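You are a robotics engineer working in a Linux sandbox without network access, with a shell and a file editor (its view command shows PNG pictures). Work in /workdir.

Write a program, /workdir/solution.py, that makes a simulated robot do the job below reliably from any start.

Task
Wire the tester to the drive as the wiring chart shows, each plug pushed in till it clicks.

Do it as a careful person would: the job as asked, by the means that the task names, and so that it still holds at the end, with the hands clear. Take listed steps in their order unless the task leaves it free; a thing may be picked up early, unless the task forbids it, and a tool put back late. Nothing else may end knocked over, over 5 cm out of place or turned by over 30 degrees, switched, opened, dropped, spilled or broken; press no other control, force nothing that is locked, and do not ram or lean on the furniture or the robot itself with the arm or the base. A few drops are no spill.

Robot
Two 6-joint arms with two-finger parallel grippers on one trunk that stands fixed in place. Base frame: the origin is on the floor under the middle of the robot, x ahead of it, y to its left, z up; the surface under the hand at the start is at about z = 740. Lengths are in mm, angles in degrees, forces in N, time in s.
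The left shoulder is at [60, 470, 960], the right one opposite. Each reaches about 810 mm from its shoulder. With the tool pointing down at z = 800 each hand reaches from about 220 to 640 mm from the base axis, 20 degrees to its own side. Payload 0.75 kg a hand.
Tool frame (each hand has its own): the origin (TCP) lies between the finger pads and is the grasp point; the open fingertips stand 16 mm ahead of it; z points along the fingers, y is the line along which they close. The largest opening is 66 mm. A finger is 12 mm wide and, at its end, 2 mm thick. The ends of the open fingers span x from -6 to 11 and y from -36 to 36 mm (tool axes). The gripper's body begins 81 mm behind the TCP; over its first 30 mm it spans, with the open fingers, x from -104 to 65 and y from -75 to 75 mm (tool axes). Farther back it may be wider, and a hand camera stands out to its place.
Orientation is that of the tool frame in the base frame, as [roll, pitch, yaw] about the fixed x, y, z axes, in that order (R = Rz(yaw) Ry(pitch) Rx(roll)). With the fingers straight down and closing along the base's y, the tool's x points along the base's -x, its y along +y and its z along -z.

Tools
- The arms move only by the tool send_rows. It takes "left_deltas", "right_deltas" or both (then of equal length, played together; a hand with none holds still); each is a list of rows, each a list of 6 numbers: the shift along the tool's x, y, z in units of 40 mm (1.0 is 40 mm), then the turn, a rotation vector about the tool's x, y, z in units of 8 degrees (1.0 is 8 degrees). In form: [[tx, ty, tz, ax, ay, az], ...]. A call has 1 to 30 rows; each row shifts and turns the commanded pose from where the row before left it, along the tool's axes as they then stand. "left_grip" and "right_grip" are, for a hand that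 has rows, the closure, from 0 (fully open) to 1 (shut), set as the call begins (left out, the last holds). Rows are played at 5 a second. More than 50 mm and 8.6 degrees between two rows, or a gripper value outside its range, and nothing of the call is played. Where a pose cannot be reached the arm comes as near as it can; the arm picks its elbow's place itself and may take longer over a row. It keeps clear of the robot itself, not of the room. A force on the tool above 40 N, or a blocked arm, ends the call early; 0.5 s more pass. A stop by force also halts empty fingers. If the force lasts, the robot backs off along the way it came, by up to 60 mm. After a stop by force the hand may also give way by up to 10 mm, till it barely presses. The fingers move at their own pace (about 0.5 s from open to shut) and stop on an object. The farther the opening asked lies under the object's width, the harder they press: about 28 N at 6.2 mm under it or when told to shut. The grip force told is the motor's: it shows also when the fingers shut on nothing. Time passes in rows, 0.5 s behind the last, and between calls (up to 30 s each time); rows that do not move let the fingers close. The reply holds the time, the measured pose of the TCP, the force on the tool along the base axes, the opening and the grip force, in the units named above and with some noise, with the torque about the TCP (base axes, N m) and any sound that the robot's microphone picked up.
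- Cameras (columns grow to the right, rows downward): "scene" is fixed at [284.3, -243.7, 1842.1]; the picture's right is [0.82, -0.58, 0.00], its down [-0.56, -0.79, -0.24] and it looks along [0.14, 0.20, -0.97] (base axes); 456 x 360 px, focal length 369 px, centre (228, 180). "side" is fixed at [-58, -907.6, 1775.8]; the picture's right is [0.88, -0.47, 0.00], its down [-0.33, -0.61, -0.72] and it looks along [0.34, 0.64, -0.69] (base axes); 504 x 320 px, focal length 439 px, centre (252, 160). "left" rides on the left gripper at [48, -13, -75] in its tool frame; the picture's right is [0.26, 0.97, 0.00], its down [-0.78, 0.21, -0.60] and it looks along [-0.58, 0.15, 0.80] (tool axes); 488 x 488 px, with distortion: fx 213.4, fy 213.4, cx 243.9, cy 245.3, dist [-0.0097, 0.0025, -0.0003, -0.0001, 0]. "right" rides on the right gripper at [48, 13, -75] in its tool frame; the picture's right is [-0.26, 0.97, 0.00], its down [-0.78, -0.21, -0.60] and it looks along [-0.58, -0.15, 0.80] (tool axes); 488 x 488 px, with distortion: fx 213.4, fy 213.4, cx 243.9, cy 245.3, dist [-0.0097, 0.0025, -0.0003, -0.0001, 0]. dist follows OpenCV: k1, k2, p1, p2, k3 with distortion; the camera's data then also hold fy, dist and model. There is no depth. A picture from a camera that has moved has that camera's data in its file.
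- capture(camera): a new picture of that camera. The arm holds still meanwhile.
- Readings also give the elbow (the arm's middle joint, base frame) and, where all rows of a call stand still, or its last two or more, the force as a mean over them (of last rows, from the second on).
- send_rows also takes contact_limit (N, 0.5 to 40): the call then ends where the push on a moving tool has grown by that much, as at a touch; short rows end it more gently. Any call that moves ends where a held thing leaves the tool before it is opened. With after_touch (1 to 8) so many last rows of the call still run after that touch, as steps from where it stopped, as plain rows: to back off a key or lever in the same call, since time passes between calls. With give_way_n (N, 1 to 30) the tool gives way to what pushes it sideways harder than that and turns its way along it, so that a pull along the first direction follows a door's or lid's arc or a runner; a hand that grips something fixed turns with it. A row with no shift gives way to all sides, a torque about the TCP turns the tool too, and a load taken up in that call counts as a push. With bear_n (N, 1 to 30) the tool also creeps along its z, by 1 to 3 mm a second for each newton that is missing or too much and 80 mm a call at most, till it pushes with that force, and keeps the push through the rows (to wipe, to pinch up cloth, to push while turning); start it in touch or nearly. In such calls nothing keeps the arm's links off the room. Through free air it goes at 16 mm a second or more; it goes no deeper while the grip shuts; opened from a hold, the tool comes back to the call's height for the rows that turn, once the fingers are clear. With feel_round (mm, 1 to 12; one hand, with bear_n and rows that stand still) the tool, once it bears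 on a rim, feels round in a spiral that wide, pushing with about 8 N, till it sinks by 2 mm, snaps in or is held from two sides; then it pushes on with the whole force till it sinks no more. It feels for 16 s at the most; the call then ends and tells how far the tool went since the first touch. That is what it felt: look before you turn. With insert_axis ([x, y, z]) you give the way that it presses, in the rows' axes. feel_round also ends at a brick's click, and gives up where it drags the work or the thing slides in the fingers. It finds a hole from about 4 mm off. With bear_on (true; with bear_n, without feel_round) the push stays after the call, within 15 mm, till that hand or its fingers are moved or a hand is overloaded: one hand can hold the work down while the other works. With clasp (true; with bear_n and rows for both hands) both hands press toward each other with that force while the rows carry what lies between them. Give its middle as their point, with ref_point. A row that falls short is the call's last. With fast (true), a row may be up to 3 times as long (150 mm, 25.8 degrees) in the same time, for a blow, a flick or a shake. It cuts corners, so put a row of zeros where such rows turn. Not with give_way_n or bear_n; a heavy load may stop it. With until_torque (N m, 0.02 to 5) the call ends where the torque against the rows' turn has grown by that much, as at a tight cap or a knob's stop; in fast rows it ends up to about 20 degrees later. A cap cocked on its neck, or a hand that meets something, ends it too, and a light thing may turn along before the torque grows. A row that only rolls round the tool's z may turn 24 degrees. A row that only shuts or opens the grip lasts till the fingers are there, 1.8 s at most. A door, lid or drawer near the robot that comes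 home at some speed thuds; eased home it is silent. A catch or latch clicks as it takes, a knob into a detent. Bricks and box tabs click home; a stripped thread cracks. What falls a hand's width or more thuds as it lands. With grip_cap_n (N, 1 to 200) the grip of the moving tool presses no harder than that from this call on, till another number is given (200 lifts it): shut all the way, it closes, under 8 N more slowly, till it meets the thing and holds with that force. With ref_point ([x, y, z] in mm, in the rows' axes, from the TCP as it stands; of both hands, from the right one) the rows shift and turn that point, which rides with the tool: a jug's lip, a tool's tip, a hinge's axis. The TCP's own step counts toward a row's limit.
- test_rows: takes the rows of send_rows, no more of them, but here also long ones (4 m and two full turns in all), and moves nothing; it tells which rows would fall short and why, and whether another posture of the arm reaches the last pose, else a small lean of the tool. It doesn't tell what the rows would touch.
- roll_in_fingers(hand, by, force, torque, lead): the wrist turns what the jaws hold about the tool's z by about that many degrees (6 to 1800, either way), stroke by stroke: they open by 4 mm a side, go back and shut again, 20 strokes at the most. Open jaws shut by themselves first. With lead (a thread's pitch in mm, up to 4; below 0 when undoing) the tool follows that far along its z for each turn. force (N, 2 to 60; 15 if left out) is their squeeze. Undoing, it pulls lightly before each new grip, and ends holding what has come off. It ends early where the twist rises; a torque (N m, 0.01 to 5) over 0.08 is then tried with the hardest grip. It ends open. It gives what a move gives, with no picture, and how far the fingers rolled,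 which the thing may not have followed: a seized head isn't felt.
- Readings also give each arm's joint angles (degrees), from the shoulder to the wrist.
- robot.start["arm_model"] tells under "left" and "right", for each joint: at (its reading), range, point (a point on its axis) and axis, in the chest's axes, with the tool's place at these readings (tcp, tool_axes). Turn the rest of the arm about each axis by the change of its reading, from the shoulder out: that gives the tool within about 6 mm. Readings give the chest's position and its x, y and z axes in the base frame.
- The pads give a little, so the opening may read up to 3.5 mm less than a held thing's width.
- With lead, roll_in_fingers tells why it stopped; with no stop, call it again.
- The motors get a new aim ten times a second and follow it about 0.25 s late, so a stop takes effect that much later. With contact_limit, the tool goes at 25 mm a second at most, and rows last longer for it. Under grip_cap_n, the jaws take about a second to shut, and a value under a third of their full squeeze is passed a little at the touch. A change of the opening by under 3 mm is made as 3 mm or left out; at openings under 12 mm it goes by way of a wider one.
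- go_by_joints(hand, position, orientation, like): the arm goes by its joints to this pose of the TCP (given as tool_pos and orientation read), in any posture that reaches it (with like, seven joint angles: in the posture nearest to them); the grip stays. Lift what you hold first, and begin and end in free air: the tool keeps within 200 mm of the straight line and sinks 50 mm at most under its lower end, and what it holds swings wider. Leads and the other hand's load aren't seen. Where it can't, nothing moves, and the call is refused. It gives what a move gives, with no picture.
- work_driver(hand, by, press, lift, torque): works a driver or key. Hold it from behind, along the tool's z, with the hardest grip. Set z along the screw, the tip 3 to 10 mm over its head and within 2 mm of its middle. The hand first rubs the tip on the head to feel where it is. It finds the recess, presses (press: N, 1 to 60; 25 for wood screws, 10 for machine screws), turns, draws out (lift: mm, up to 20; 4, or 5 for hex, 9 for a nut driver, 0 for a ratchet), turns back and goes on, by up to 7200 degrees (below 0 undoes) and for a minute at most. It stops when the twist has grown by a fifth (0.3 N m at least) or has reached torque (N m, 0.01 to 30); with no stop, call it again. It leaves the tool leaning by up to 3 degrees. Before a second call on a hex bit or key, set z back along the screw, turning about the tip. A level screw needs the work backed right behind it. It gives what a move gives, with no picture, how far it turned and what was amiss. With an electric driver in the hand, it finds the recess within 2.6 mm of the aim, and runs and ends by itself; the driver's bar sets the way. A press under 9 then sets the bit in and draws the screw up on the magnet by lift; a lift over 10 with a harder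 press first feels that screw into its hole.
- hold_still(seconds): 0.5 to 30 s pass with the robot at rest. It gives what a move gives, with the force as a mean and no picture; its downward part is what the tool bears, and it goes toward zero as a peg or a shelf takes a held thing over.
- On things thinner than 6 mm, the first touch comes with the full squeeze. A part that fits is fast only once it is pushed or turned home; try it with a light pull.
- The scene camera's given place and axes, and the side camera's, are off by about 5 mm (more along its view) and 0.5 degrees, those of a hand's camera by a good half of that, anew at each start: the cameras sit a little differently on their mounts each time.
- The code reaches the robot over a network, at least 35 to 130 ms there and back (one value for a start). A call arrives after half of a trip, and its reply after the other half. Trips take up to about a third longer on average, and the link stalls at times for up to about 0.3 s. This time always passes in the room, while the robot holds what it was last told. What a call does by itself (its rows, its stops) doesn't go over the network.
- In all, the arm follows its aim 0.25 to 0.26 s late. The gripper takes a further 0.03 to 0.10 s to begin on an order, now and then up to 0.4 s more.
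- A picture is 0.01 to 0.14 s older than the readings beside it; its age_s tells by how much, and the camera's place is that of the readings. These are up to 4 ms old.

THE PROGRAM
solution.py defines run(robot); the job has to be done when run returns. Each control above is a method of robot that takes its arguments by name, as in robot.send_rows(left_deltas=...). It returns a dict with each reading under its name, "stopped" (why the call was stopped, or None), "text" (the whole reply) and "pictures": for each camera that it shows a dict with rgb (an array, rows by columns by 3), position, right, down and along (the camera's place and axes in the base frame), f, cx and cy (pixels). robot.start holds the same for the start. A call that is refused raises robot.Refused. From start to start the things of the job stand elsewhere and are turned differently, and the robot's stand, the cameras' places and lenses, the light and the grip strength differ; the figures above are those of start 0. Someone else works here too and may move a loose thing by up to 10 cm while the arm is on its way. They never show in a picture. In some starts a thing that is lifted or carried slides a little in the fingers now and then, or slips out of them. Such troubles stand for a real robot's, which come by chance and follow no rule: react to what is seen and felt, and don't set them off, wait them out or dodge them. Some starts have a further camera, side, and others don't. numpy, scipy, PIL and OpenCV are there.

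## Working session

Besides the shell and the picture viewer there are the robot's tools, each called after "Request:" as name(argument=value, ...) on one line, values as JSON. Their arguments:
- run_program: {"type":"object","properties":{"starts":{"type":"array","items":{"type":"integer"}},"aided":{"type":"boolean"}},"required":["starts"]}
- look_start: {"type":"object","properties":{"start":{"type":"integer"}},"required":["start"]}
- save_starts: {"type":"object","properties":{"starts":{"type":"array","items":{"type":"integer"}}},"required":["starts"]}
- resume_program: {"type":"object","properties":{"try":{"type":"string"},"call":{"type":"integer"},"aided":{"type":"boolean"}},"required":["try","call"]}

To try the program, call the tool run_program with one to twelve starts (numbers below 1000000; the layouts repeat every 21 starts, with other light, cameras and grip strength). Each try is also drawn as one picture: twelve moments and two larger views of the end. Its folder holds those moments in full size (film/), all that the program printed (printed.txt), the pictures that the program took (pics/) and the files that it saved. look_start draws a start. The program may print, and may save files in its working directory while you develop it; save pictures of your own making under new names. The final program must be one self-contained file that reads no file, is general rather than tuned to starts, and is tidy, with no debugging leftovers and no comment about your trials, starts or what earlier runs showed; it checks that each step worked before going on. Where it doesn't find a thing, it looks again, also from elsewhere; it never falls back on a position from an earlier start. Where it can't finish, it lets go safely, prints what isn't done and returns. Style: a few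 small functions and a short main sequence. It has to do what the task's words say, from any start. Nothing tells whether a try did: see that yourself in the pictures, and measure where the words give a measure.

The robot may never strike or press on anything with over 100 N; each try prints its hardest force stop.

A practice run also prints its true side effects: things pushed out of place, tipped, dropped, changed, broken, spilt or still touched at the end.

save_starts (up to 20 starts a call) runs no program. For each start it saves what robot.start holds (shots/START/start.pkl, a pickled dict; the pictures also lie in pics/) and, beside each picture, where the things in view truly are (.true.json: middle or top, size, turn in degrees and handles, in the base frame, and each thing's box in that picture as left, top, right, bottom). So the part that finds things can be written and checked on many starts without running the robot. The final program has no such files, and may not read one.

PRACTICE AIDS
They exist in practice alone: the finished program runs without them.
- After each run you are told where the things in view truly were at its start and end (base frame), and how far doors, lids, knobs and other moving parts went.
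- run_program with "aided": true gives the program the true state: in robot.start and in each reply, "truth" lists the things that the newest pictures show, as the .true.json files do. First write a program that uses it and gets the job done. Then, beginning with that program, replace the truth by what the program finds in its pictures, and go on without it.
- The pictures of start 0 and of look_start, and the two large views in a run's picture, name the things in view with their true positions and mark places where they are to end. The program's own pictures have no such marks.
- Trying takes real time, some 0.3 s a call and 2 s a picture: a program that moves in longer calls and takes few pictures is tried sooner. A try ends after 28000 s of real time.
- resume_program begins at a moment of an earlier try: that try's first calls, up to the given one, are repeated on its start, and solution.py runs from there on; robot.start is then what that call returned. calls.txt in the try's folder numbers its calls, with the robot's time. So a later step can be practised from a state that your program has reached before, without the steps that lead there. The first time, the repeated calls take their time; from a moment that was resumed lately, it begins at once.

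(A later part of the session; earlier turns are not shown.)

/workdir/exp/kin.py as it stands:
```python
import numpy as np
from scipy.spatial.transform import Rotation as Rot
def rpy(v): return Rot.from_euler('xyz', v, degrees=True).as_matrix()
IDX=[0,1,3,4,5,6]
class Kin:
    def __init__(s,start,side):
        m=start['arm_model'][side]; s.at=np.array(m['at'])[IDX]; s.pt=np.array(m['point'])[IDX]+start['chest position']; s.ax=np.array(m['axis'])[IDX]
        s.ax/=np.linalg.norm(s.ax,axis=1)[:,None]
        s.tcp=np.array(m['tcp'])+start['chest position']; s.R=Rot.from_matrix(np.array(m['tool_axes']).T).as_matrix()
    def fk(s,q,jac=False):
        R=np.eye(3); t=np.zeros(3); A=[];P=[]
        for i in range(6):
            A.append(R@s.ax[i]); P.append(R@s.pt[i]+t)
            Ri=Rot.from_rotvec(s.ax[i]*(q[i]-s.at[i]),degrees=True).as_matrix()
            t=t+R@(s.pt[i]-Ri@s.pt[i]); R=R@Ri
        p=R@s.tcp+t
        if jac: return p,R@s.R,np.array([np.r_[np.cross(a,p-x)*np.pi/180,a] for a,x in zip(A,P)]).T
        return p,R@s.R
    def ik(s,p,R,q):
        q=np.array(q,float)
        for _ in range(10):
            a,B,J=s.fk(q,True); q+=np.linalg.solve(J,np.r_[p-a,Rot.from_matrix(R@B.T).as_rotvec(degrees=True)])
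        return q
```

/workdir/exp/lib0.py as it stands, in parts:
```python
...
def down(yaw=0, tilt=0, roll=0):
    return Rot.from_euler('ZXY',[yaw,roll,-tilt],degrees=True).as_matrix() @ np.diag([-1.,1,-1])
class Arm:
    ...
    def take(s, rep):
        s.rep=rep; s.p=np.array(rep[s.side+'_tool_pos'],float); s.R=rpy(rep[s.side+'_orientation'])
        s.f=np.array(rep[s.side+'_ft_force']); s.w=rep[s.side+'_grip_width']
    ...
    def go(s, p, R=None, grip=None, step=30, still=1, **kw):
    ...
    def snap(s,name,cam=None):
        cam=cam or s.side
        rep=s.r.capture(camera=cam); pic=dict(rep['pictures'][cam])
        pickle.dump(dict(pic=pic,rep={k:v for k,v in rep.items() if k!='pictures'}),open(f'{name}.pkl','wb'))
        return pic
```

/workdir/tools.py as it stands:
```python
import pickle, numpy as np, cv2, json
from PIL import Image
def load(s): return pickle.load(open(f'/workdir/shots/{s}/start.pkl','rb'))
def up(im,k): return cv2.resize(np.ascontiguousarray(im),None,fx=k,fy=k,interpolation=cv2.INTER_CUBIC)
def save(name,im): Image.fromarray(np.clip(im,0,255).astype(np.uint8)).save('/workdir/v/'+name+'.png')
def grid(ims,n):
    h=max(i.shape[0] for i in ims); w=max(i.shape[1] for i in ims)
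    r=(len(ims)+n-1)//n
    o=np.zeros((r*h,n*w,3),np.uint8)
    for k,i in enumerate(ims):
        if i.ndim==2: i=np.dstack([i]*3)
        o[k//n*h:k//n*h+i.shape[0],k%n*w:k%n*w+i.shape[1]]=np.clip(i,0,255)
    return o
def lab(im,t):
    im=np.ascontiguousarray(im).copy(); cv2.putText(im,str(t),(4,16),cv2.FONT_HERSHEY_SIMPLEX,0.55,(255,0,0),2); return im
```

View /workdir/v/a.png

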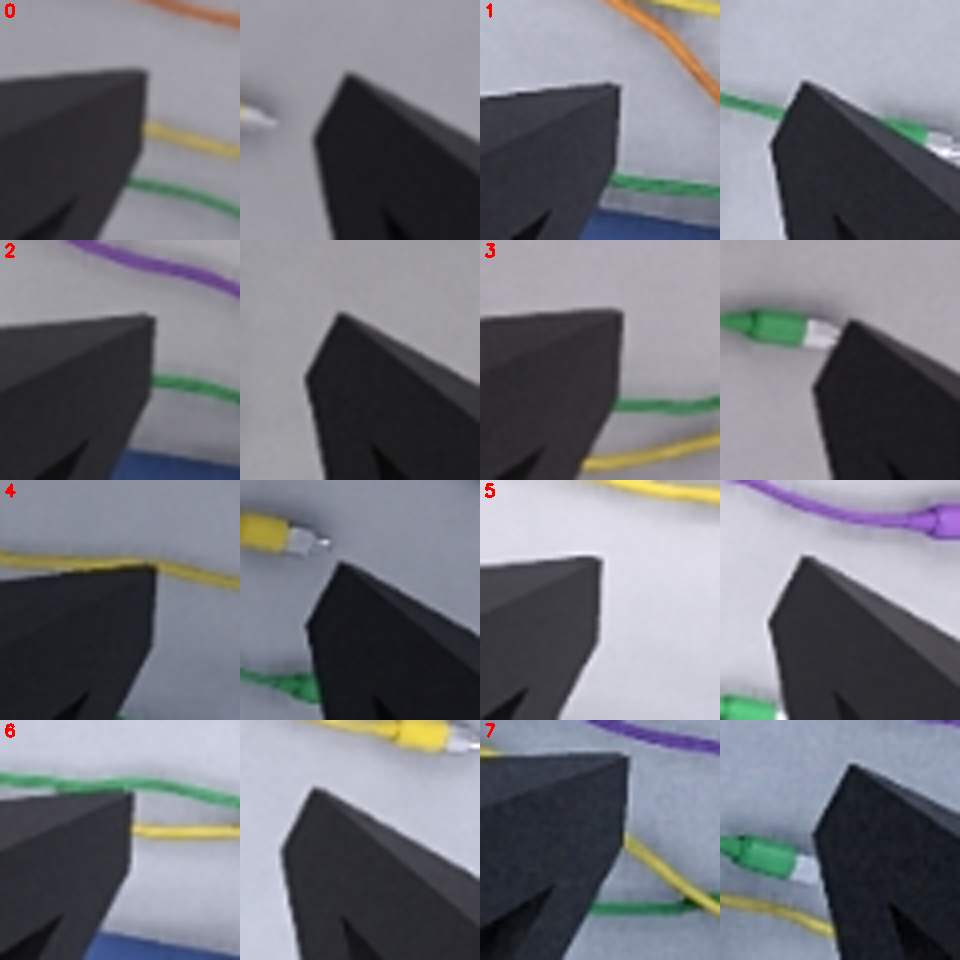

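```bash
cd /workdir; cat > exp/fit2.py <<'E'
import sys,pickle; sys.path.insert(0,'/workdir/exp')
from kin import *
from scipy.optimize import least_squares
np.set_printoptions(precision=2,suppress=True,linewidth=200)
for run in ('004_start0','004_start5'):
  D=pickle.load(open(f'/workdir/runs/{run}/log.pkl','rb'))
  for side in ('left','right'):
    K=Kin(D['start'],side); L=[e for e in D['log'] if e['side']==side]
    Q=np.array([K.ik(np.array(e['rep'][side+'_tool_pos']),rpy(e['rep'][side+'_orientation']),np.array(e['rep'][side+'_joint angles'])[IDX]) for e in L])
    p0=np.array(D['start'][side+'_tool_pos'])
    mv=np.diff(Q,axis=0); sg=np.sign(mv)*(abs(mv)>0.25)
    def qc(x):
        G=Rot.from_rotvec(x[3:6],degrees=True).as_matrix()
        return np.array([K.ik(G@(e['cp']-p0)+p0+x[:3],G@e['cR'],q) for e,q in zip(L,Q)])
    Q0=qc(np.zeros(6)); Jx=np.stack([qc(np.eye(6)[k])-Q0 for k in range(6)],-1)
    def res(x): return ((Q0+Jx@x[:6]-Q)[1:]-x[6:12]-x[12:18]*sg)*abs(sg)
    s=least_squares(lambda x:np.r_[res(x).ravel()/0.1,x[:6]/[5,5,5,1,1,1]],np.zeros(18),loss='soft_l1')
    r=res(s.x); print(run,side,'E',s.x[:6],'mid',s.x[6:12],'half',s.x[12:],'rms',np.sqrt((r**2).sum(0)/abs(sg).sum(0)))
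    if run=='004_start0' and side=='right':
        er=(Q0+Jx@s.x[:6]-Q)[1:]
        for k in list(range(14,28))+list(range(40,56)): print(k,mv[k],er[k],L[k+1]['rep'][side+'_ft_force'])
E
python3 exp/fit2.py
cat > exp/e3.py <<'E'
def run(robot):
    import os
    print(os.getcwd(), os.path.exists('/workdir/runs'), hasattr(cv2,'SIFT_create'), cv2.__version__)
    L=Arm(robot,'left'); log=[]
    def rec(tag):
        log.append(dict(tag=tag,cp=L.cp.copy(),cR=L.cR.copy(),rep={k:v for k,v in L.rep.items() if k!='pictures'}))
    Rm=down(0,30)
    L.go([480,100,860],Rm,grip=1); L.go([520,80,805],Rm,still=3); rec('free')
    for t in (1,3): L.take(robot.hold_still(seconds=t)); print(L.p); rec('hold')
    L.snap('closed')
    for x in range(530,640,6):
        L.go([x,80,805],Rm,still=3); rec('push')
        if L.f[0]<-33 or L.rep['stopped']: break
    for x in range(x,500,-12):
        L.go([x,80,805],Rm,still=3); rec('back')
    L.go([500,80,805],Rm,still=3)
    r=robot.send_rows(left_deltas=[[0]*6]*10,bear_n=20,insert_axis=[float(v) for v in Rm.T@[1,0,0]]); print(r['text'][:600])
    r=robot.send_rows(left_deltas=[[0]*6]*20,bear_n=20,insert_axis=[float(v) for v in Rm.T@[1,0,0]]); print(r['text'][:600])
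    r=robot.hold_still(seconds=1); print(r['text'][:600])
    pickle.dump(dict(log=log,start=robot.start),open('log.pkl','wb'))
E
cat exp/lib0.py exp/e3.py > solution.py
```

```text
004_start0 left E [-0.16  0.45  8.05 -0.82 -0.69 -0.06] mid [-0.09 -1.25 -0.22 -0.21 -0.05 -0.11] half [0.29 0.7  0.4  0.14 0.14 0.32] rms [0.11 0.3  0.3  0.22 0.22 0.25]
004_start0 right E [ 0.73  0.03  5.94  1.1  -0.42 -0.1 ] mid [-0.07 -0.69 -0.4  -0.02 -0.22  0.03] half [0.3  0.6  0.41 0.11 0.11 0.31] rms [0.14 0.4  0.21 0.28 0.18 0.33]
14 [ -9.16  11.14  -7.04  13.03 -13.1  -25.02] [-0.36  0.1  -0.82  0.1  -0.59 -0.33] [-6.9, -3.7, 2.0]
15 [-1.09  1.82 -3.41  1.53  0.84 -2.84] [-0.44  0.04 -0.74  0.17 -0.42 -0.27] [-7.9, -4.0, 2.8]
16 [ 0.57 -0.4   2.64 -1.48 -0.9   2.31] [ 0.16 -1.31 -0.05  0.06 -0.53  0.2 ] [7.7, 5.4, -3.3]
17 [ 1.32 -1.55  3.15 -1.67 -0.93  2.84] [ 0.08 -1.44 -0.02  0.09 -0.48  0.25] [7.9, 5.2, -4.1]
18 [-0.71  0.14 -2.19  1.55  0.55 -2.3 ] [-0.44  0.09 -1.01  0.17 -0.15 -0.33] [-7.0, -4.4, 1.9]
19 [ 1.04  1.36 -2.45  0.06  1.61  0.43] [ 0.02  0.09 -1.2   0.35 -0.08  0.07] [-6.3, -6.4, 2.1]
20 [-1.1   0.05  1.6   0.1  -1.45 -0.38] [-0.38 -1.32 -0.17  0.02 -0.31 -0.38] [6.4, 6.0, -3.4]
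21 [-1.6  -1.04  2.24 -0.28 -1.59 -0.84] [-0.34 -1.55  0.08  0.12 -0.35 -0.51] [7.5, 6.4, -4.4]
22 [ 1.11  0.02 -1.54 -0.06  1.43  0.31] [ 0.12 -0.29 -0.87  0.35 -0.15  0.15] [-5.7, -4.5, 0.8]
23 [-0.   -0.39 -0.59  1.6   1.94 -1.31] [ 0.1  -1.66 -0.61  0.17 -0.21 -0.26] [-0.6, -1.3, -5.6]
24 [ 0.01  0.27  0.04 -1.18 -1.67  1.06] [ 0.11 -0.16 -0.31 -0.07 -0.41  0.4 ] [-1.9, -2.9, 2.8]
25 [ 0.05  1.8  -0.02 -1.45 -1.64  1.63] [ 0.08 -0.11 -0.1  -0.17 -0.57  0.62] [-1.7, -2.2, 4.2]
26 [-0.03 -0.32 -0.02  1.14  1.47 -0.89] [ 0.09 -1.64 -0.28  0.24 -0.24 -0.34] [3.6, 2.9, -5.5]
27 [-0.26 -0.65  0.8   2.6  -2.43 -7.16] [-0.44 -1.59  0.09 -0.12 -0.33 -0.2 ] [6.9, 6.9, -4.2]
40 [-0.03 -1.12  1.38  5.02 -0.63 -5.54] [ 0.05 -1.42  0.08 -0.05 -0.44  0.06] [7.1, 6.8, -4.3]
41 [ 0.65 -0.05  0.15 -6.05  0.41  5.  ] [ 0.34 -0.26 -0.31 -0.52 -0.32  0.92] [-0.5, -2.1, 1.9]
42 [-1.51  0.03 -1.68  9.14  1.98 -8.78] [-0.28 -0.83 -0.87 -0.01 -0.2  -0.29] [-3.7, -1.7, -2.5]
43 [  2.5    2.62  -1.27 -10.98  -0.21  12.2 ] [ 0.07 -0.03 -1.3  -0.09  0.39  0.21] [-5.9, -5.9, 3.4]
44 [-0.29 -2.29  2.49  3.06 -0.89 -1.5 ] [-0.62 -1.61 -0.13  0.76 -0.12 -1.31] [6.3, 6.9, -3.7]
45 [-1.7   0.26 -2.66  3.52  1.89 -4.82] [-0.41 -0.18 -1.01  0.43  0.   -0.77] [-7.5, -4.8, 1.6]
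46 [-0.04  0.5   0.79 -2.3  -3.33 -0.07] [ 0.1  -0.19 -0.08 -0.34 -0.06  0.68] [0.7, 0.6, 3.7]
47 [ 0.29  0.1   0.88 -1.52  0.86  2.35] [ 0.26 -0.28 -0.09  0.4   0.06 -0.2 ] [2.4, 0.2, 2.0]
48 [ 0.07  0.01  0.57 -4.53  0.35  4.08] [ 0.34 -0.91  0.15 -0.75 -0.25  1.09] [4.2, 2.9, -0.9]
49 [  0.16   0.56  -4.14   8.59   5.19 -10.18] [ 0.28 -0.33 -0.71  0.12 -0.1  -0.17] [-6.2, -6.1, 2.5]
50 [-0.77 -0.46  4.57 -3.77 -7.5   7.65] [-0.34 -1.73  0.26 -0.23 -0.27  0.51] [7.6, 5.9, -5.1]
51 [ 1.   -0.02 -0.85  1.83  3.   -2.22] [ 0.21 -1.43 -0.61  0.22 -0.06 -0.28] [-1.6, -2.1, -3.4]
52 [-1.1  -0.   -0.84  3.91 -0.86 -5.86] [-0.27 -0.87 -0.58  0.08 -0.15 -0.33] [-3.9, -2.5, -0.9]
53 [ 0.55 -0.01 -0.01 -2.61 -0.37  1.68] [ 0.21 -0.54 -0.59 -0.02 -0.21 -0.03] [-3.3, -2.8, -0.2]
54 [ 0.18  0.02 -0.61  1.72  3.86  1.89] [ 0.3  -0.82 -0.86 -0.24  0.01  0.48] [-2.6, -3.2, -0.8]
55 [ 0.43 -0.75  1.23 -2.79 -2.56  0.18] [ 0.21 -1.52 -0.18 -0.   -0.07  0.21] [9.0, 5.4, -4.0]
004_start5 left E [ 1.57 -1.17  8.7  -1.28 -0.68 -0.01] mid [-0.09 -0.53 -0.81 -0.1  -0.28 -0.05] half [0.27 0.66 0.52 0.1  0.18 0.18] rms [0.13 0.28 0.28 0.2  0.22 0.24]
004_start5 right E [ 0.96 -0.42  4.66  0.27 -0.88 -0.29] mid [-0.31 -0.84 -0.49 -0.44 -0.01  0.14] half [0.21 0.56 0.51 0.1  0.11 0.33] rms [0.11 0.33 0.26 0.26 0.22 0.3 ]
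```

Request:
run_program(starts=[0])

```text
start 0: the program ran to its end; ended at 29 s after 19 calls; force stops 2, the hardest at 40 N; side effects: none; picture: runs/005_start0/film.png
truly, at the start (base frame, mm): black lead middle [236.0, 20.0, 743.0]; black plug middle [239.0, 327.0, 747.0], turned -180.0 degrees; black plug middle [233.0, -288.0, 747.0], turned -180.0 degrees; purple lead middle [357.0, -129.0, 743.0]; purple plug middle [363.0, 178.0, 747.0], turned 179.0 degrees; purple plug middle [350.0, -437.0, 747.0], turned -2.0 degrees; orange lead middle [398.0, -107.0, 743.0]; orange plug middle [398.0, 200.0, 747.0], turned -180.0 degrees; orange plug middle [398.0, -415.0, 747.0], turned 0.0 degrees; yellow lead middle [451.0, -27.0, 743.0]; yellow plug middle [461.0, 280.0, 747.0], turned 179.0 degrees; yellow plug middle [441.0, -334.0, 747.0], turned -2.0 degrees; green lead middle [480.0, -100.0, 743.0]; green plug middle [490.0, 207.0, 747.0], turned 179.0 degrees; green plug middle [470.0, -408.0, 747.0], turned -2.0 degrees
truly, at the end (base frame, mm): black lead middle [236.0, 20.0, 743.0]; black plug middle [239.0, 327.0, 747.0], turned -180.0 degrees; black plug middle [233.0, -288.0, 747.0], turned -180.0 degrees; purple lead middle [357.0, -129.0, 743.0]; purple plug middle [363.0, 178.0, 747.0], turned 179.0 degrees; purple plug middle [350.0, -437.0, 747.0], turned -2.0 degrees; orange lead middle [398.0, -107.0, 743.0]; orange plug middle [398.0, 200.0, 747.0], turned -180.0 degrees; orange plug middle [398.0, -415.0, 747.0], turned 0.0 degrees; yellow lead middle [451.0, -27.0, 743.0]; yellow plug middle [461.0, 280.0, 747.0], turned 179.0 degrees; yellow plug middle [441.0, -334.0, 747.0], turned -2.0 degrees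; green lead middle [480.0, -100.0, 743.0]; green plug middle [490.0, 207.0, 747.0], turned 179.0 degrees; green plug middle [470.0, -408.0, 747.0], turned -2.0 degrees; wiring chart middle [838.0, -7.0, 913.0], turned -90.0 degrees
F [ 10.3 -11.2  -4.4] w 0.0 J [ 47.1  51.4   0.   63.6 -27.6  50.2  61.6] None []
left t 19.9 cmd [530.  80. 805.] err [-18.9  -1.7  -7.2] [ 2.   2.7 -0.1] F [ 9.5 -9.9 -4.1] w 0.0 J [ 47.9  49.7   0.   66.7 -28.3  49.3  63.1] None []
left t 21.2 cmd [518.  80. 805.] err [-19.4  -1.7  -6.4] [ 2.   2.6 -0.2] F [  9.6 -10.2  -4.5] w 0.0 J [ 48.9  47.9   0.   70.1 -29.2  48.3  65.2] None []
left t 22.5 cmd [506.  80. 805.] err [-18.8  -2.3  -6.8] [ 2.   2.6 -0.2] F [ 9.  -9.8 -4.4] w 0.0 J [ 49.9  46.6   0.   72.8 -30.2  47.5  67.2] None []
left t 23.9 cmd [500.  80. 805.] err [-18.5  -0.8  -5.8] [ 2.   2.5 -0.1] F [ 8.5 -9.6 -4.8] w 0.0 J [ 50.3  45.6   0.   74.5 -30.7  47.1  68.3] None []
time: 26.4
left_tool_pos: [533.5, 72.4, 808.9]
left_orientation: [178.6, 27.8, 178.9]
left_ft_force: [-13.8, 12.8, 4.6]
left_mean force: [-7.2, 6.72, 1.22]
left_ft_torque: [-0.07, -0.04, 0.02]
left_grip_width: 0.0
left_finger_force: 0.2
left_joint angles: [46.5, 52.3, 0.0, 59.3, -26.2, 52.1, 59.0]
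left_elbow: [248.9, 271.0, 1096.0]
right_tool_pos: [262.9, -120.3, 1067.7]
right_orientation: [-179.0, -0.7, -179.8]
right_ft_force: [0.3, -0.6, -0.4]
right_mean force: [-0.47, -1.0, -0.51]
right_ft_torque: [0.04, 0.01, 0.03]
right_grip_width: 66.0
right_finger_force: 0.1
right_joint angles: [59.8, 9
time: 27.7
left_tool_pos: [533.8, 69.3, 805.7]
left_orientation: [177.4, 26.6, 178.1]
left_ft_force: [7.3, -7.6, -1.6]
left_mean force: [-22.29, 17.88, 8.56]
left_ft_torque: [0.06, 0.11, -0.01]
left_grip_width: 0.0
left_finger_force: 0.2
left_joint angles: [46.6, 54.1, 0.0, 56.0, -25.1, 54.8, 57.3]
left_elbow: [251.0, 268.0, 1087.9]
right_tool_pos: [262.9, -120.4, 1067.7]
right_orientation: [-179.0, -0.7, -179.8]
right_ft_force: [-1.3, -0.1, -0.5]
right_mean force: [-0.57, -0.87, -0.44]
right_ft_torque: [0.02, 0.0, 0.0]
right_grip_width: 66.0
right_finger_force: 0.1
right_joint angles: [59.8, 
time: 29.2
left_tool_pos: [533.3, 69.0, 805.4]
left_orientation: [177.6, 26.5, 178.3]
left_ft_force: [3.7, -4.1, -1.4]
left_mean force: [3.47, -4.27, -1.18]
left_ft_torque: [0.0, -0.06, -0.02]
left_grip_width: 0.0
left_finger_force: 0.1
left_joint angles: [46.6, 54.1, 0.0, 56.1, -24.9, 54.8, 57.3]
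left_elbow: [251.0, 268.0, 1087.9]
right_tool_pos: [262.9, -120.3, 1067.7]
right_orientation: [-179.0, -0.7, -179.8]
right_ft_force: [-1.1, -1.7, 0.0]
right_mean force: [-0.33, -0.68, -0.29]
right_ft_torque: [0.02, -0.02, -0.01]
right_grip_width: 66.0
right_finger_force: 0.1
right_joint angles: [59.8
```

```bash
cd /workdir; head -16 runs/005_start0/printed.txt | cut -c1-200; python3 - <<'E'
import sys,pickle; sys.path.insert(0,'/workdir/exp')
from kin import *
from tools import *
np.set_printoptions(precision=2,suppress=True,linewidth=200)
D=pickle.load(open(f'/workdir/runs/005_start0/log.pkl','rb')); side='left'; K=Kin(D['start'],side)
for e in D['log'][:11]:
    r=e['rep']; q=K.ik(np.array(r[side+'_tool_pos']),rpy(r[side+'_orientation']),np.array(r[side+'_joint angles'])[IDX]); qc=K.ik(e['cp'],e['cR'],q)
    J=K.fk(q,True)[2]; F=np.array(r.get('left_mean force',r['left_ft_force'])); T=np.array(r['left_ft_torque'])
    print(e['tag'],q,qc-q,F,T,-(J[:3].T@F*180/np.pi/1000+J[3:].T@T))
save('a',up(pickle.load(open('runs/005_start0/closed.pkl','rb'))['pic']['rgb'][::-1,::-1],1.3))
E
```

```text
/workdir/runs/005_start0 True True 4.12.0
left t 2.5 cmd [480. 100. 860.] err [-3.3 -0.5  0.3] [ 0.   0.6 -0.3] F [-6.2  6.   2.7] w 0.0 J [ 49.3  35.2   0.   81.9 -30.5  46.9  66.9] None []
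left t 4.3 cmd [520.  80. 805.] err [-4.2 -1.3  1.9] [ 0.   0.4 -0. ] F [-8.7  8.9  2. ] w 0.0 J [ 47.6  47.9   0.   69.2 -30.3  46.2  65.6] None []
[516.   78.7 807. ]
[516.4  79.  807. ]
left t 10.8 cmd [530.  80. 805.] err [-4.7 -1.9  1.5] [-0.1  0.4 -0. ] F [-9.7  8.9  1.8] w 0.0 J [ 46.9  49.3   0.   66.3 -29.4  47.   63.9] None []
left t 12.1 cmd [536.  80. 805.] err [-3.6 -2.   1.7] [ 0.   0.4 -0. ] F [-9.   9.4  2.1] w 0.0 J [ 46.4  50.3   0.   64.4 -28.8  47.7  62.7] None []
left t 13.5 cmd [542.  80. 805.] err [-9.1 -3.3  1. ] [ 0.3  0.8 -0.2] F [-15.5  12.8   6.1] w 0.0 J [ 46.3  50.9   0.   63.1 -28.1  48.6  61.7] None []
left t 14.8 cmd [548.  80. 805.] err [-14.3  -4.2   0.5] [0.8 1.6 0. ] F [-24.6  19.   10.1] w 0.0 J [ 46.3  51.8   0.   61.4 -27.3  50.3  60.7] None []
left t 15.8 cmd [554.  80. 805.] err [-20.6  -5.2  -0.4] [ 1.5  2.1 -0.1] F [ 3.3 -4.1  0.1] w 0.0 J [ 46.4  52.4   0.   60.  -26.8  51.7  59.9] stopped in row 3 (left hand): the force on the tool pas
left t 17.2 cmd [554.  80. 805.] err [-20.6  -5.2  -0.4] [ 1.5  2.1 -0.1] F [ 3.3 -3.5  0.6] w 0.0 J [ 46.4  52.4   0.   60.  -26.9  51.6  59.9] None []
left t 18.5 cmd [542.  80. 805.] err [-20.   -2.   -8.9] [ 2.   2.6 -0. ] F [ 10.3 -11.2  -4.4] w 0.0 J [ 47.1  51.4   0.   63.6 -27.6  50.2  61.6] None []
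left t 19.9 cmd [530.  80. 805.] err [-18.9  -1.7  -7.2] [ 2.   2.7 -0.1] F [ 9.5 -9.9 -4.1] w 0.0 J [ 47.9  49.7   0.   66.7 -28.3  49.3  63.1] None []
left t 21.2 cmd [518.  80. 805.] err [-19.4  -1.7  -6.4] [ 2.   2.6 -0.2] F [  9.6 -10.2  -4.5] w 0.0 J [ 48.9  47.9   0.   70.1 -29.2  48.3  65.2] None []
left t 22.5 cmd [506.  80. 805.] err [-18.8  -2.3  -6.8] [ 2.   2.6 -0.2] F [ 9.  -9.8 -4.4] w 0.0 J [ 49.9  46.6   0.   72.8 -30.2  47.5  67.2] None []
left t 23.9 cmd [500.  80. 805.] err [-18.5  -0.8  -5.8] [ 2.   2.5 -0.1] F [ 8.5 -9.6 -4.8] w 0.0 J [ 50.3  45.6   0.   74.5 -30.7  47.1  68.3] None []
free [ 47.61  47.91  69.1  -30.27  46.26  65.55] [-0.33  0.47 -0.38 -0.46 -0.39  0.06] [-8.34  8.03  2.03] [-0.01 -0.09  0.03] [ 0.43 -0.49 -2.84 -0.3  -1.94 -0.03]
hold [ 47.59  47.93  69.04 -30.25  46.29  65.5 ] [-0.32  0.45 -0.33 -0.48 -0.42  0.1 ] [-8.2   8.31  2.29] [-0.03 -0.07  0.02] [ 0.6  -0.35 -2.78 -0.27 -1.96 -0.03]
hold [ 47.56  47.92  69.11 -30.39  46.19  65.59] [-0.29  0.47 -0.39 -0.34 -0.32  0.01] [-7.41  7.1   1.99] [-0.07 -0.06  0.01] [ 0.35 -0.29 -2.42 -0.3  -1.67 -0.04]
push [ 46.87  49.29  66.46 -29.41  46.94  63.86] [-0.38  0.48 -0.49 -0.43 -0.25 -0.04] [-9.18  8.87  2.12] [-0.08 -0.11  0.03] [ 0.56 -0.54 -3.03 -0.33 -2.1  -0.07]
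push [ 46.36  50.35  64.29 -28.82  47.76  62.62] [-0.33  0.28 -0.05 -0.48 -0.53  0.12] [-9.12  8.84  1.98] [-0.09 -0.11  0.03] [ 0.63 -0.6  -2.98 -0.31 -2.1  -0.07]
push [ 46.36  50.9   63.22 -28.22  48.55  61.77] [-0.78  0.64 -0.78 -0.55 -0.73 -0.11] [-15.56  12.68   5.9 ] [-0.05 -0.13  0.04] [-0.08  0.66 -3.78 -0.49 -3.16 -0.06]
push [ 46.32  51.76  61.33 -27.22  50.31  60.63] [-1.19  0.72 -0.76 -1.   -1.87 -0.05] [-24.54  18.98  10.7 ] [ 0.   -0.03  0.06] [-0.62  1.83 -5.34 -0.79 -4.97 -0.06]
push [ 46.45  52.46  59.98 -26.83  51.68  59.8 ] [-1.75  1.01 -1.37 -0.84 -2.56 -0.31] [-30.73  22.18  14.41] [0.1  0.13 0.01] [-1.63  2.88 -6.13 -1.07 -6.11  0.04]
back [ 46.45  52.46  59.98 -26.83  51.68  59.8 ] [-1.75  1.01 -1.37 -0.84 -2.56 -0.31] [ 2.66 -3.17  0.4 ] [0.09 0.13 0.04] [-0.41  0.73  1.18  0.06  0.65  0.01]
back [ 47.07  51.43  63.64 -27.67  50.2   61.64] [-1.5   0.11 -1.2  -1.09 -2.38  0.03] [ 10.54 -10.88  -4.5 ] [0.09 0.04 0.04] [-0.85 -0.32  3.03  0.22  2.54  0.01]
back [ 47.87  49.68  66.75 -28.26  49.34  63.11] [-1.38  0.09 -0.78 -1.58 -2.65  0.7 ] [  9.87 -10.12  -4.42] [ 0.05  0.12 -0.04] [-0.74 -0.45  2.83  0.21  2.37  0.06]
```

View /workdir/v/a.png

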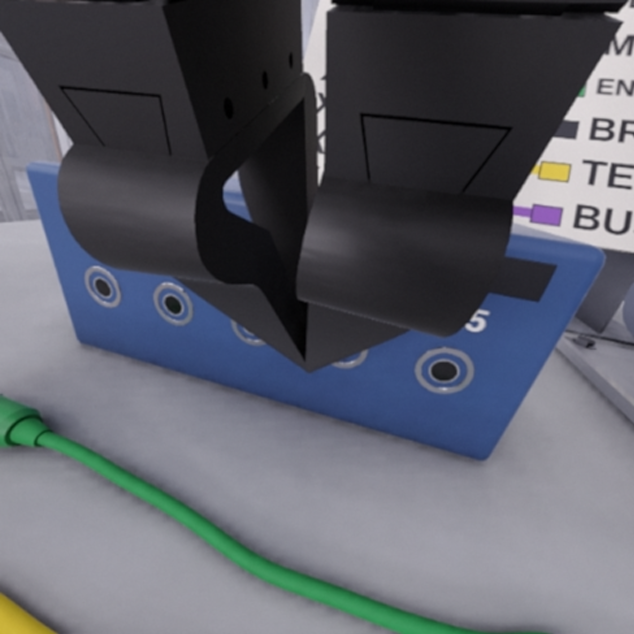

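```bash
cd /workdir; python3 - <<'E'
import sys,pickle; sys.path.insert(0,'/workdir/exp')
from kin import *
np.set_printoptions(precision=3,suppress=True,linewidth=200)
for run in ('004_start0','004_start5'):
  D=pickle.load(open(f'/workdir/runs/{run}/log.pkl','rb'))
  for side in ('left','right'):
    M=[];N=[]
    for e in D['log']:
        if e['side']==side and 'pic' in e:
            p=e['pic']; r=e['rep']; R=rpy(r[side+'_orientation']); Rc=np.array([p['right'],p['down'],p['along']]).T
            M.append(np.r_[R.T@(p['position']-r[side+'_tool_pos']),Rot.from_matrix(R.T@Rc).as_euler('xyz',degrees=True)]); N.append(p['position']-r[side+'_tool_pos']-R@[48,-13 if side=='left' else 13,-75])
    M=np.array(M); print(run,side,M.mean(0),M.std(0),np.mean(N,0),np.std(N,0))
    if side=='left': print(M[[0,1,2,3,15,16,17,18,30,31,35,36]][:,:3].T)
E
sed -n '/stopped in row/p' runs/005_start0/printed.txt | cut -c150-600 | head -3; grep -n -i "sound\|bear\|push" runs/005_start0/printed.txt | cut -c1-300 | head
```

```text
004_start0 left [ 48.813 -12.791 -75.124 -36.683  -0.018  75.15 ] [0.246 0.504 0.176 0.044 0.034 0.029] [-0.937 -0.148 -0.196] [0.207 0.222 0.189]
[[ 48.938  49.202  48.741  49.024  48.993  49.154  48.805  48.595  48.84   48.507  48.702  48.433]
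 [-12.948 -12.623 -13.247 -13.06  -13.135 -12.916 -13.162 -13.034 -12.287 -12.3   -11.892 -11.845]
 [-75.03  -75.127 -75.142 -75.16  -75.39  -75.122 -75.123 -75.048 -74.925 -75.136 -74.748 -74.991]]
004_start0 right [ 48.196  12.783 -74.294 -36.678   0.038 104.823] [0.148 0.177 0.144 0.046 0.041 0.033] [ 0.066 -0.225 -0.727] [0.142 0.166 0.166]
004_start5 left [ 48.248 -11.96  -74.924 -36.681   0.041  75.207] [0.511 0.188 0.272 0.033 0.046 0.03 ] [-0.564  1.046 -0.16 ] [0.175 0.161 0.156]
[[ 48.77   48.493  48.714  48.811  48.26   48.499  48.747  48.502  47.587  47.185  47.188  47.542]
 [-12.057 -11.823 -12.24  -11.958 -11.73  -11.908 -11.759 -11.803 -11.944 -12.081 -12.317 -12.266]
 [-74.973 -74.866 -75.305 -75.164 -75.15  -74.935 -74.99  -74.786 -74.747 -74.402 -74.559 -74.938]]
004_start5 right [ 48.323  12.685 -74.292 -36.605   0.053 104.863] [0.145 0.162 0.173 0.038 0.056 0.025] [-0.094 -0.308 -0.767] [0.146 0.194 0.174]
ped in row 3 (left hand): the force on the tool passed its limit at 40 N (the readings are from after the stop); the commanded pose is now the measured one []
```

```bash
mkdir -p /workdir/src; cd /workdir; cat > src/a_core.py <<'E'
"""Wire the tester to the drive as the wiring chart shows.

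Poses are 4 x 4 matrices in the base frame; lengths are in mm, angles in degrees.
"""
import itertools

import cv2
import numpy as np
from scipy import ndimage
from scipy.optimize import least_squares, linear_sum_assignment
from scipy.spatial.transform import Rotation

UP = np.array([0.0, 0.0, 1.0])
JOINTS = [0, 1, 3, 4, 5, 6]
FRICTION = np.array([0.27, 0.62, 0.45, 0.11, 0.13, 0.28])  # how far each joint trails its command


# ---------------------------------------------------------------- geometry

def unit(v):
    return np.asarray(v, float) / np.linalg.norm(v, axis=-1, keepdims=True)


def frame(position=(0, 0, 0), rotation=np.eye(3)):
    pose = np.eye(4)
    pose[:3, :3], pose[:3, 3] = rotation, position
    return pose


def turn(rotvec):
    return cv2.Rodrigues(np.radians(np.asarray(rotvec, float)))[0]


def rotvec(rotation):
    return Rotation.from_matrix(rotation).as_rotvec(degrees=True)


def place(pose, points):
    return np.asarray(points, float) @ pose[:3, :3].T + pose[:3, 3]


def hand_pose(position, yaw=0.0, tilt=0.0, roll=0.0):
    """Fingers down and leaning forward by tilt, the camera looking toward yaw."""
    lean = Rotation.from_euler('ZXY', [yaw, roll, -tilt], degrees=True).as_matrix()
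    return frame(position, lean @ np.diag([-1.0, 1.0, -1.0]))


def line(start, end, step=30.0, step_turn=6.5):
    """Poses along the straight way from start to end, without the first."""
    shift, spin = end[:3, 3] - start[:3, 3], rotvec(end[:3, :3] @ start[:3, :3].T)
    count = int(max(np.linalg.norm(shift) / step, np.linalg.norm(spin) / step_turn)) + 1
    return [frame(start[:3, 3] + shift * k / count, turn(spin * k / count) @ start[:3, :3])
            for k in range(1, count + 1)]


# ---------------------------------------------------------------- arms

class Arm:
    """One arm, steered by its true pose: the readings corrected by `errors`."""

    def __init__(self, robot, side):
        self.robot, self.side, self.sign = robot, side, 1 if side == 'left' else -1
        model, chest = robot.start['arm_model'][side], robot.start['chest position']
        self.zero = np.array(model['at'])[JOINTS]
        self.limits = np.array(model['range'])[JOINTS]
        self.pivots = np.array(model['point'])[JOINTS] + chest
        self.axes = unit(np.array(model['axis'])[JOINTS])
        self.tool = frame(np.add(model['tcp'], chest), turn(rotvec(np.transpose(model['tool_axes']))))
        self.errors = np.zeros(15)  # joint zeros, camera shift, camera turn, shift of the arm
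        self.trail = np.zeros(6)    # -1 to 1: on which side of its friction each joint rests
        self.joints = self.zero
        self.read(robot.start)
        camera = robot.start['pictures'][side]
        given = frame(camera['position'], np.transpose([camera[k] for k in ('right', 'down', 'along')]))
        self.mount = np.linalg.inv(self.forward(self.joints)[0]) @ given
        self.mount[:3, :3] = turn(rotvec(self.mount[:3, :3]))

    def forward(self, joints):
        """The tool's pose at these joint angles, and its Jacobian."""
        pose, axes, pivots = np.eye(4), [], []
        for axis, pivot, angle in zip(self.axes, self.pivots, joints - self.zero):
            axes.append(pose[:3, :3] @ axis)
            pivots.append(place(pose, pivot))
            spin = turn(axis * angle)
            pose = pose @ frame(pivot - spin @ pivot, spin)
        pose = pose @ self.tool
        return pose, np.vstack([np.radians(np.cross(axes, pose[:3, 3] - pivots)).T, np.transpose(axes)])

    def inverse(self, goal, joints):
        """The joint angles near the given ones that reach goal, or None."""
        for _ in range(40):
            pose, jacobian = self.forward(joints)
            miss = np.r_[goal[:3, 3] - pose[:3, 3], rotvec(goal[:3, :3] @ pose[:3, :3].T)]
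            if np.abs(miss).max() < 0.005:
                return joints
            step = np.linalg.lstsq(jacobian, miss, rcond=None)[0]
            joints = joints + step * min(1.0, 20 / np.abs(step).max())
        return None

    def read(self, reply):
        self.reply, self.width = reply, reply[self.side + '_grip_width']
        angles = np.array(reply[self.side + '_joint angles'])[JOINTS]
        rotation = Rotation.from_euler('xyz', reply[self.side + '_orientation'], degrees=True)
        finer = self.inverse(frame(reply[self.side + '_tool_pos'], rotation.as_matrix()), angles)
        joints = angles if finer is None or np.abs(finer - angles).max() > 3 else finer
        self.moved, self.joints = joints - self.joints, joints

    def pose(self, joints=None):
        joints = self.joints if joints is None else joints
        return frame(self.errors[12:]) @ self.forward(joints + self.errors[:6])[0]

    def lens(self):
        """The camera's pose in the tool frame."""
        return self.mount @ frame(self.errors[6:9], turn(self.errors[9:12]))

    def joints_for(self, pose, near):
        joints = self.inverse(frame(-self.errors[12:]) @ pose, near + self.errors[:6])
        return None if joints is None else joints - self.errors[:6]

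    def plan(self, goals, step=30.0):
        """Joint angles along straight lines through the goals, or None where they leave the reach."""
        path, start = [self.joints], self.pose()
        for goal in goals:
            for pose in line(start, goal, step):
                joints = self.joints_for(pose, path[-1])
                if joints is None or np.abs(joints - np.clip(joints, *self.limits.T)).max() > 0:
                    return None
                path.append(joints)
            start = goal
        return path

    def play(self, path, rest=1, grip=None, **options):
        """Send the joints along a path, each led by as much as its friction holds it back."""
        trail, rows = self.trail, []
        last = self.forward(path[0] + trail * FRICTION)[0]
        for before, joints in zip(path, path[1:]):
            lead = np.clip((joints - before) / 0.06, -1, 1)
            trail = trail + (np.sign(lead) - trail) * lead ** 2
            for pose in line(last, self.forward(joints + trail * FRICTION)[0], 45, 8):
                change, last = np.linalg.inv(last) @ pose, pose
                rows.append(np.r_[change[:3, 3] / 40, rotvec(change[:3, :3]) / 8].tolist())
        rows += [[0.0] * 6] * rest
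        if grip is not None:
            options[self.side + '_grip'] = float(1 - grip / 66)
        for first in range(0, len(rows), 30):
            self.read(self.robot.send_rows(**{self.side + '_deltas': rows[first:first + 30]}, **options))
            if self.reply['stopped']:
                trail = np.zeros(6)
                break
        self.trail = trail
        return not self.reply['stopped']

    def move(self, *goals, step=30.0, **options):
        path = self.plan(goals, step)
        return path is not None and self.play(path, **options)

    def look(self):
        reply = self.robot.capture(camera=self.side)
        self.read(reply)
        return Picture(self, reply['pictures'][self.side])


class Picture:
    """An undistorted picture from a hand's camera."""

    def __init__(self, arm, data):
        self.arm, self.joints, self.width = arm, arm.joints, arm.width
        self.matrix = np.array([[data['f'], 0, data['cx']],
                                [0, data.get('fy', data['f']), data['cy']], [0, 0, 1.0]])
        size = data['rgb'].shape[1::-1]
        maps = cv2.initUndistortRectifyMap(self.matrix, np.array(data.get('dist', np.zeros(5)), float),
                                           None, self.matrix, size, cv2.CV_32FC1)
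        self.rgb = cv2.remap(data['rgb'], *maps, cv2.INTER_CUBIC, borderMode=cv2.BORDER_REPLICATE)

    def camera(self):
        return self.arm.pose(self.joints) @ self.arm.lens()
E
cat > exp/dev.py <<'E'


import pickle, time
np.set_printoptions(precision=1, suppress=True, linewidth=170)
class Rec:
    def __init__(s, robot):
        s.r=robot; s.start=robot.start; s.Refused=robot.Refused; s.log=[]
    def __getattr__(s,name):
        f=getattr(s.r,name)
        def g(**k):
            r=f(**k); s.log.append((name,k,r)); return r
        return g
    def save(s):
        pickle.dump(dict(start=s.start,log=s.log),open('log.pkl','wb'))
E
cat > exp/e4.py <<'E'
VIEWS=[(330,250,1000,0,-20),(380,30,1000,0,-15),(420,30,1040,0,45),(400,60,900,0,20),(430,10,860,10,35),(440,200,860,-25,25),(330,310,900,-40,30),(300,120,830,0,25),(380,30,900,40,15),(400,150,900,75,5),(350,200,860,90,25)]
def run(robot):
    robot=Rec(robot)
    arms=[Arm(robot,s) for s in ('left','right')]
    for a in arms: print(a.move(hand_pose((300,a.sign*400,1000))))
    for a in arms:
        for x,y,z,yaw,tilt in VIEWS:
            T=hand_pose((x,a.sign*y-(a.sign<0)*170,z),a.sign*yaw,tilt)
            ok=a.move(T,rest=3); e1=a.pose()[:3,3]-T[:3,3]
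            a.move(T,rest=2); e2=a.pose()[:3,3]-T[:3,3]
            a.move(T,rest=2); e3=a.pose()[:3,3]-T[:3,3]
            print(a.side,ok,e1,e2,e3,rotvec(a.pose()[:3,:3]@T[:3,:3].T),a.joints)
            a.look()
        a.move(hand_pose((300,a.sign*400,1000)))
    robot.save()
E
cat src/a_core.py exp/dev.py exp/e4.py > solution.py
python3 - <<'E'
import sys; sys.path.insert(0,'/workdir')
from solution import *
from tools import load
class R: pass
r=R(); r.start=load(0)
for side in ('left','right'):
    a=Arm(r,side)
    for x,y,z,yaw,tilt in [(300,400,1000,0,0)]+VIEWS:
        T=hand_pose((x,a.sign*y-(a.sign<0)*170,z),a.sign*yaw,tilt); p=a.plan([T])
        print(side,None if p is None else (p[-1],np.min(p,0)[4].round(),np.abs(np.diff(p,axis=0)).max().round()))
        if p: a.joints=p[-1]
E
```

```text
left (array([ 16.3, -19.4, 121.5,   0. ,  77.9,  16.2]), np.float64(78.0), np.float64(8.0))
left (array([33. ,  9.7, 91.4, 10.8, 95.8, 32.5]), np.float64(78.0), np.float64(6.0))
left None
left (array([ 63.6,  27.6,  65.6, -42.6,  69.3,  72.9]), np.float64(69.0), np.float64(7.0))
left (array([ 56.5,  31.6,  77.2, -18.9,  61.2,  64.1]), np.float64(61.0), np.float64(5.0))
left (array([ 61.8,  47.2,  61.6, -37.1,  64.3,  86.3]), np.float64(61.0), np.float64(8.0))
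left (array([ 37.7,  17.8, 110.6, -11.5,  27.7,  21.7]), np.float64(28.0), np.float64(16.0))
left (array([ 26.4, -13.9, 143.8,  18.4,  21.9, -29.1]), np.float64(20.0), np.float64(11.0))
left (array([ 66. ,  21.5, 112. , -35.5,  41.6,  91.9]), np.float64(19.0), np.float64(31.0))
left (array([ 59.3,  44.5,  53.1, -14.8,  85.1, 100.9]), np.float64(42.0), np.float64(12.0))
left (array([ 45.1,  27.7,  81.6,  -4.5,  73.3, 121.4]), np.float64(73.0), np.float64(6.0))
left (array([ 50.7,  29.3,  91. , -15.7,  79.9, 146.2]), np.float64(73.0), np.float64(6.0))
right (array([-22.6, -17.4, 119.8,  -0. ,  77.7, -22.6]), np.float64(78.0), np.float64(7.0))
right (array([  8.4,  -1.6, 105.8,   2.9,  95.6,   8.1]), np.float64(78.0), np.float64(7.0))
right (array([36. , 20.5, 74.7,  8.8, 97. , 36.1]), np.float64(94.0), np.float64(6.0))
right (array([ 51. ,  -0.3, 105.6, -44.1,  52. ,  71.9]), np.float64(52.0), np.float64(8.0))
right (array([ 41.4,   9.4, 112.5, -18.8,  44.4,  53.3]), np.float64(44.0), np.float64(5.0))
right (array([ 50.3,  22.7, 106.7, -47.6,  42.3,  94.1]), np.float64(41.0), np.float64(14.0))
right (array([ 12. ,   7. , 127.3,  14.7,  22. , -25.6]), np.float64(19.0), np.float64(26.0))
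right (array([-20.9, -15.6, 145.4,  40.5,  42.2, -89.7]), np.float64(22.0), np.float64(13.0))
right (array([ 49.1,   1.6, 143.9, -48.1,  25.4,  91.5]), np.float64(14.0), np.float64(44.0))
right (array([ 47.2,  17.2,  99.8, -16.8,  63.3,  94.8]), np.float64(25.0), np.float64(9.0))
right (array([ 26.4,  10.3, 108.7,  -5.5,  62.1, 104. ]), np.float64(62.0), np.float64(4.0))
right (array([ 32.4,  11.9, 120. , -23.3,  64.1, 135.6]), np.float64(62.0), np.float64(8.0))
```

```bash
cd /workdir; sed -i 's/^VIEWS=.*/VIEWS=[(330,250,1000,0,-20),(350,70,980,0,-10),(420,30,1040,0,45),(400,60,900,0,20),(430,10,860,10,30),(440,190,870,-25,20),(340,270,920,-35,25),(340,120,840,0,15),(380,30,900,40,15),(400,150,900,75,5),(350,200,860,90,25)]/; s/(a.sign<0)\*170/(a.sign<0)*130/' exp/e4.py; cat src/a_core.py exp/dev.py exp/e4.py > solution.py
python3 - <<'E'
import sys; sys.path.insert(0,'/workdir')
from solution import *
from tools import load
class R: pass
r=R(); r.start=load(0)
for side in ('left','right'):
    a=Arm(r,side); o=[]
    for x,y,z,yaw,tilt in [(300,400,1000,0,0)]+VIEWS:
        T=hand_pose((x,a.sign*y-(a.sign<0)*130,z),a.sign*yaw,tilt); p=a.plan([T])
        o.append(None if p is None else (int(p[-1][2]),int(np.min(p,0)[4]),int(np.abs(np.diff(p,axis=0)).max())))
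        if p: a.joints=p[-1]
    print(o)
E
```

```text
[(121, 77, 7), (91, 77, 6), (56, 93, 7), (65, 69, 6), (77, 61, 4), (58, 61, 7), (104, 37, 12), (132, 31, 6), (102, 31, 17), (53, 46, 9), (81, 73, 6), (90, 73, 6)]
[(121, 77, 7), (104, 77, 6), (88, 86, 4), (98, 55, 7), (105, 47, 5), (96, 46, 9), (119, 29, 16), (141, 30, 8), (126, 29, 20), (91, 35, 6), (104, 63, 3), (114, 63, 7)]
```

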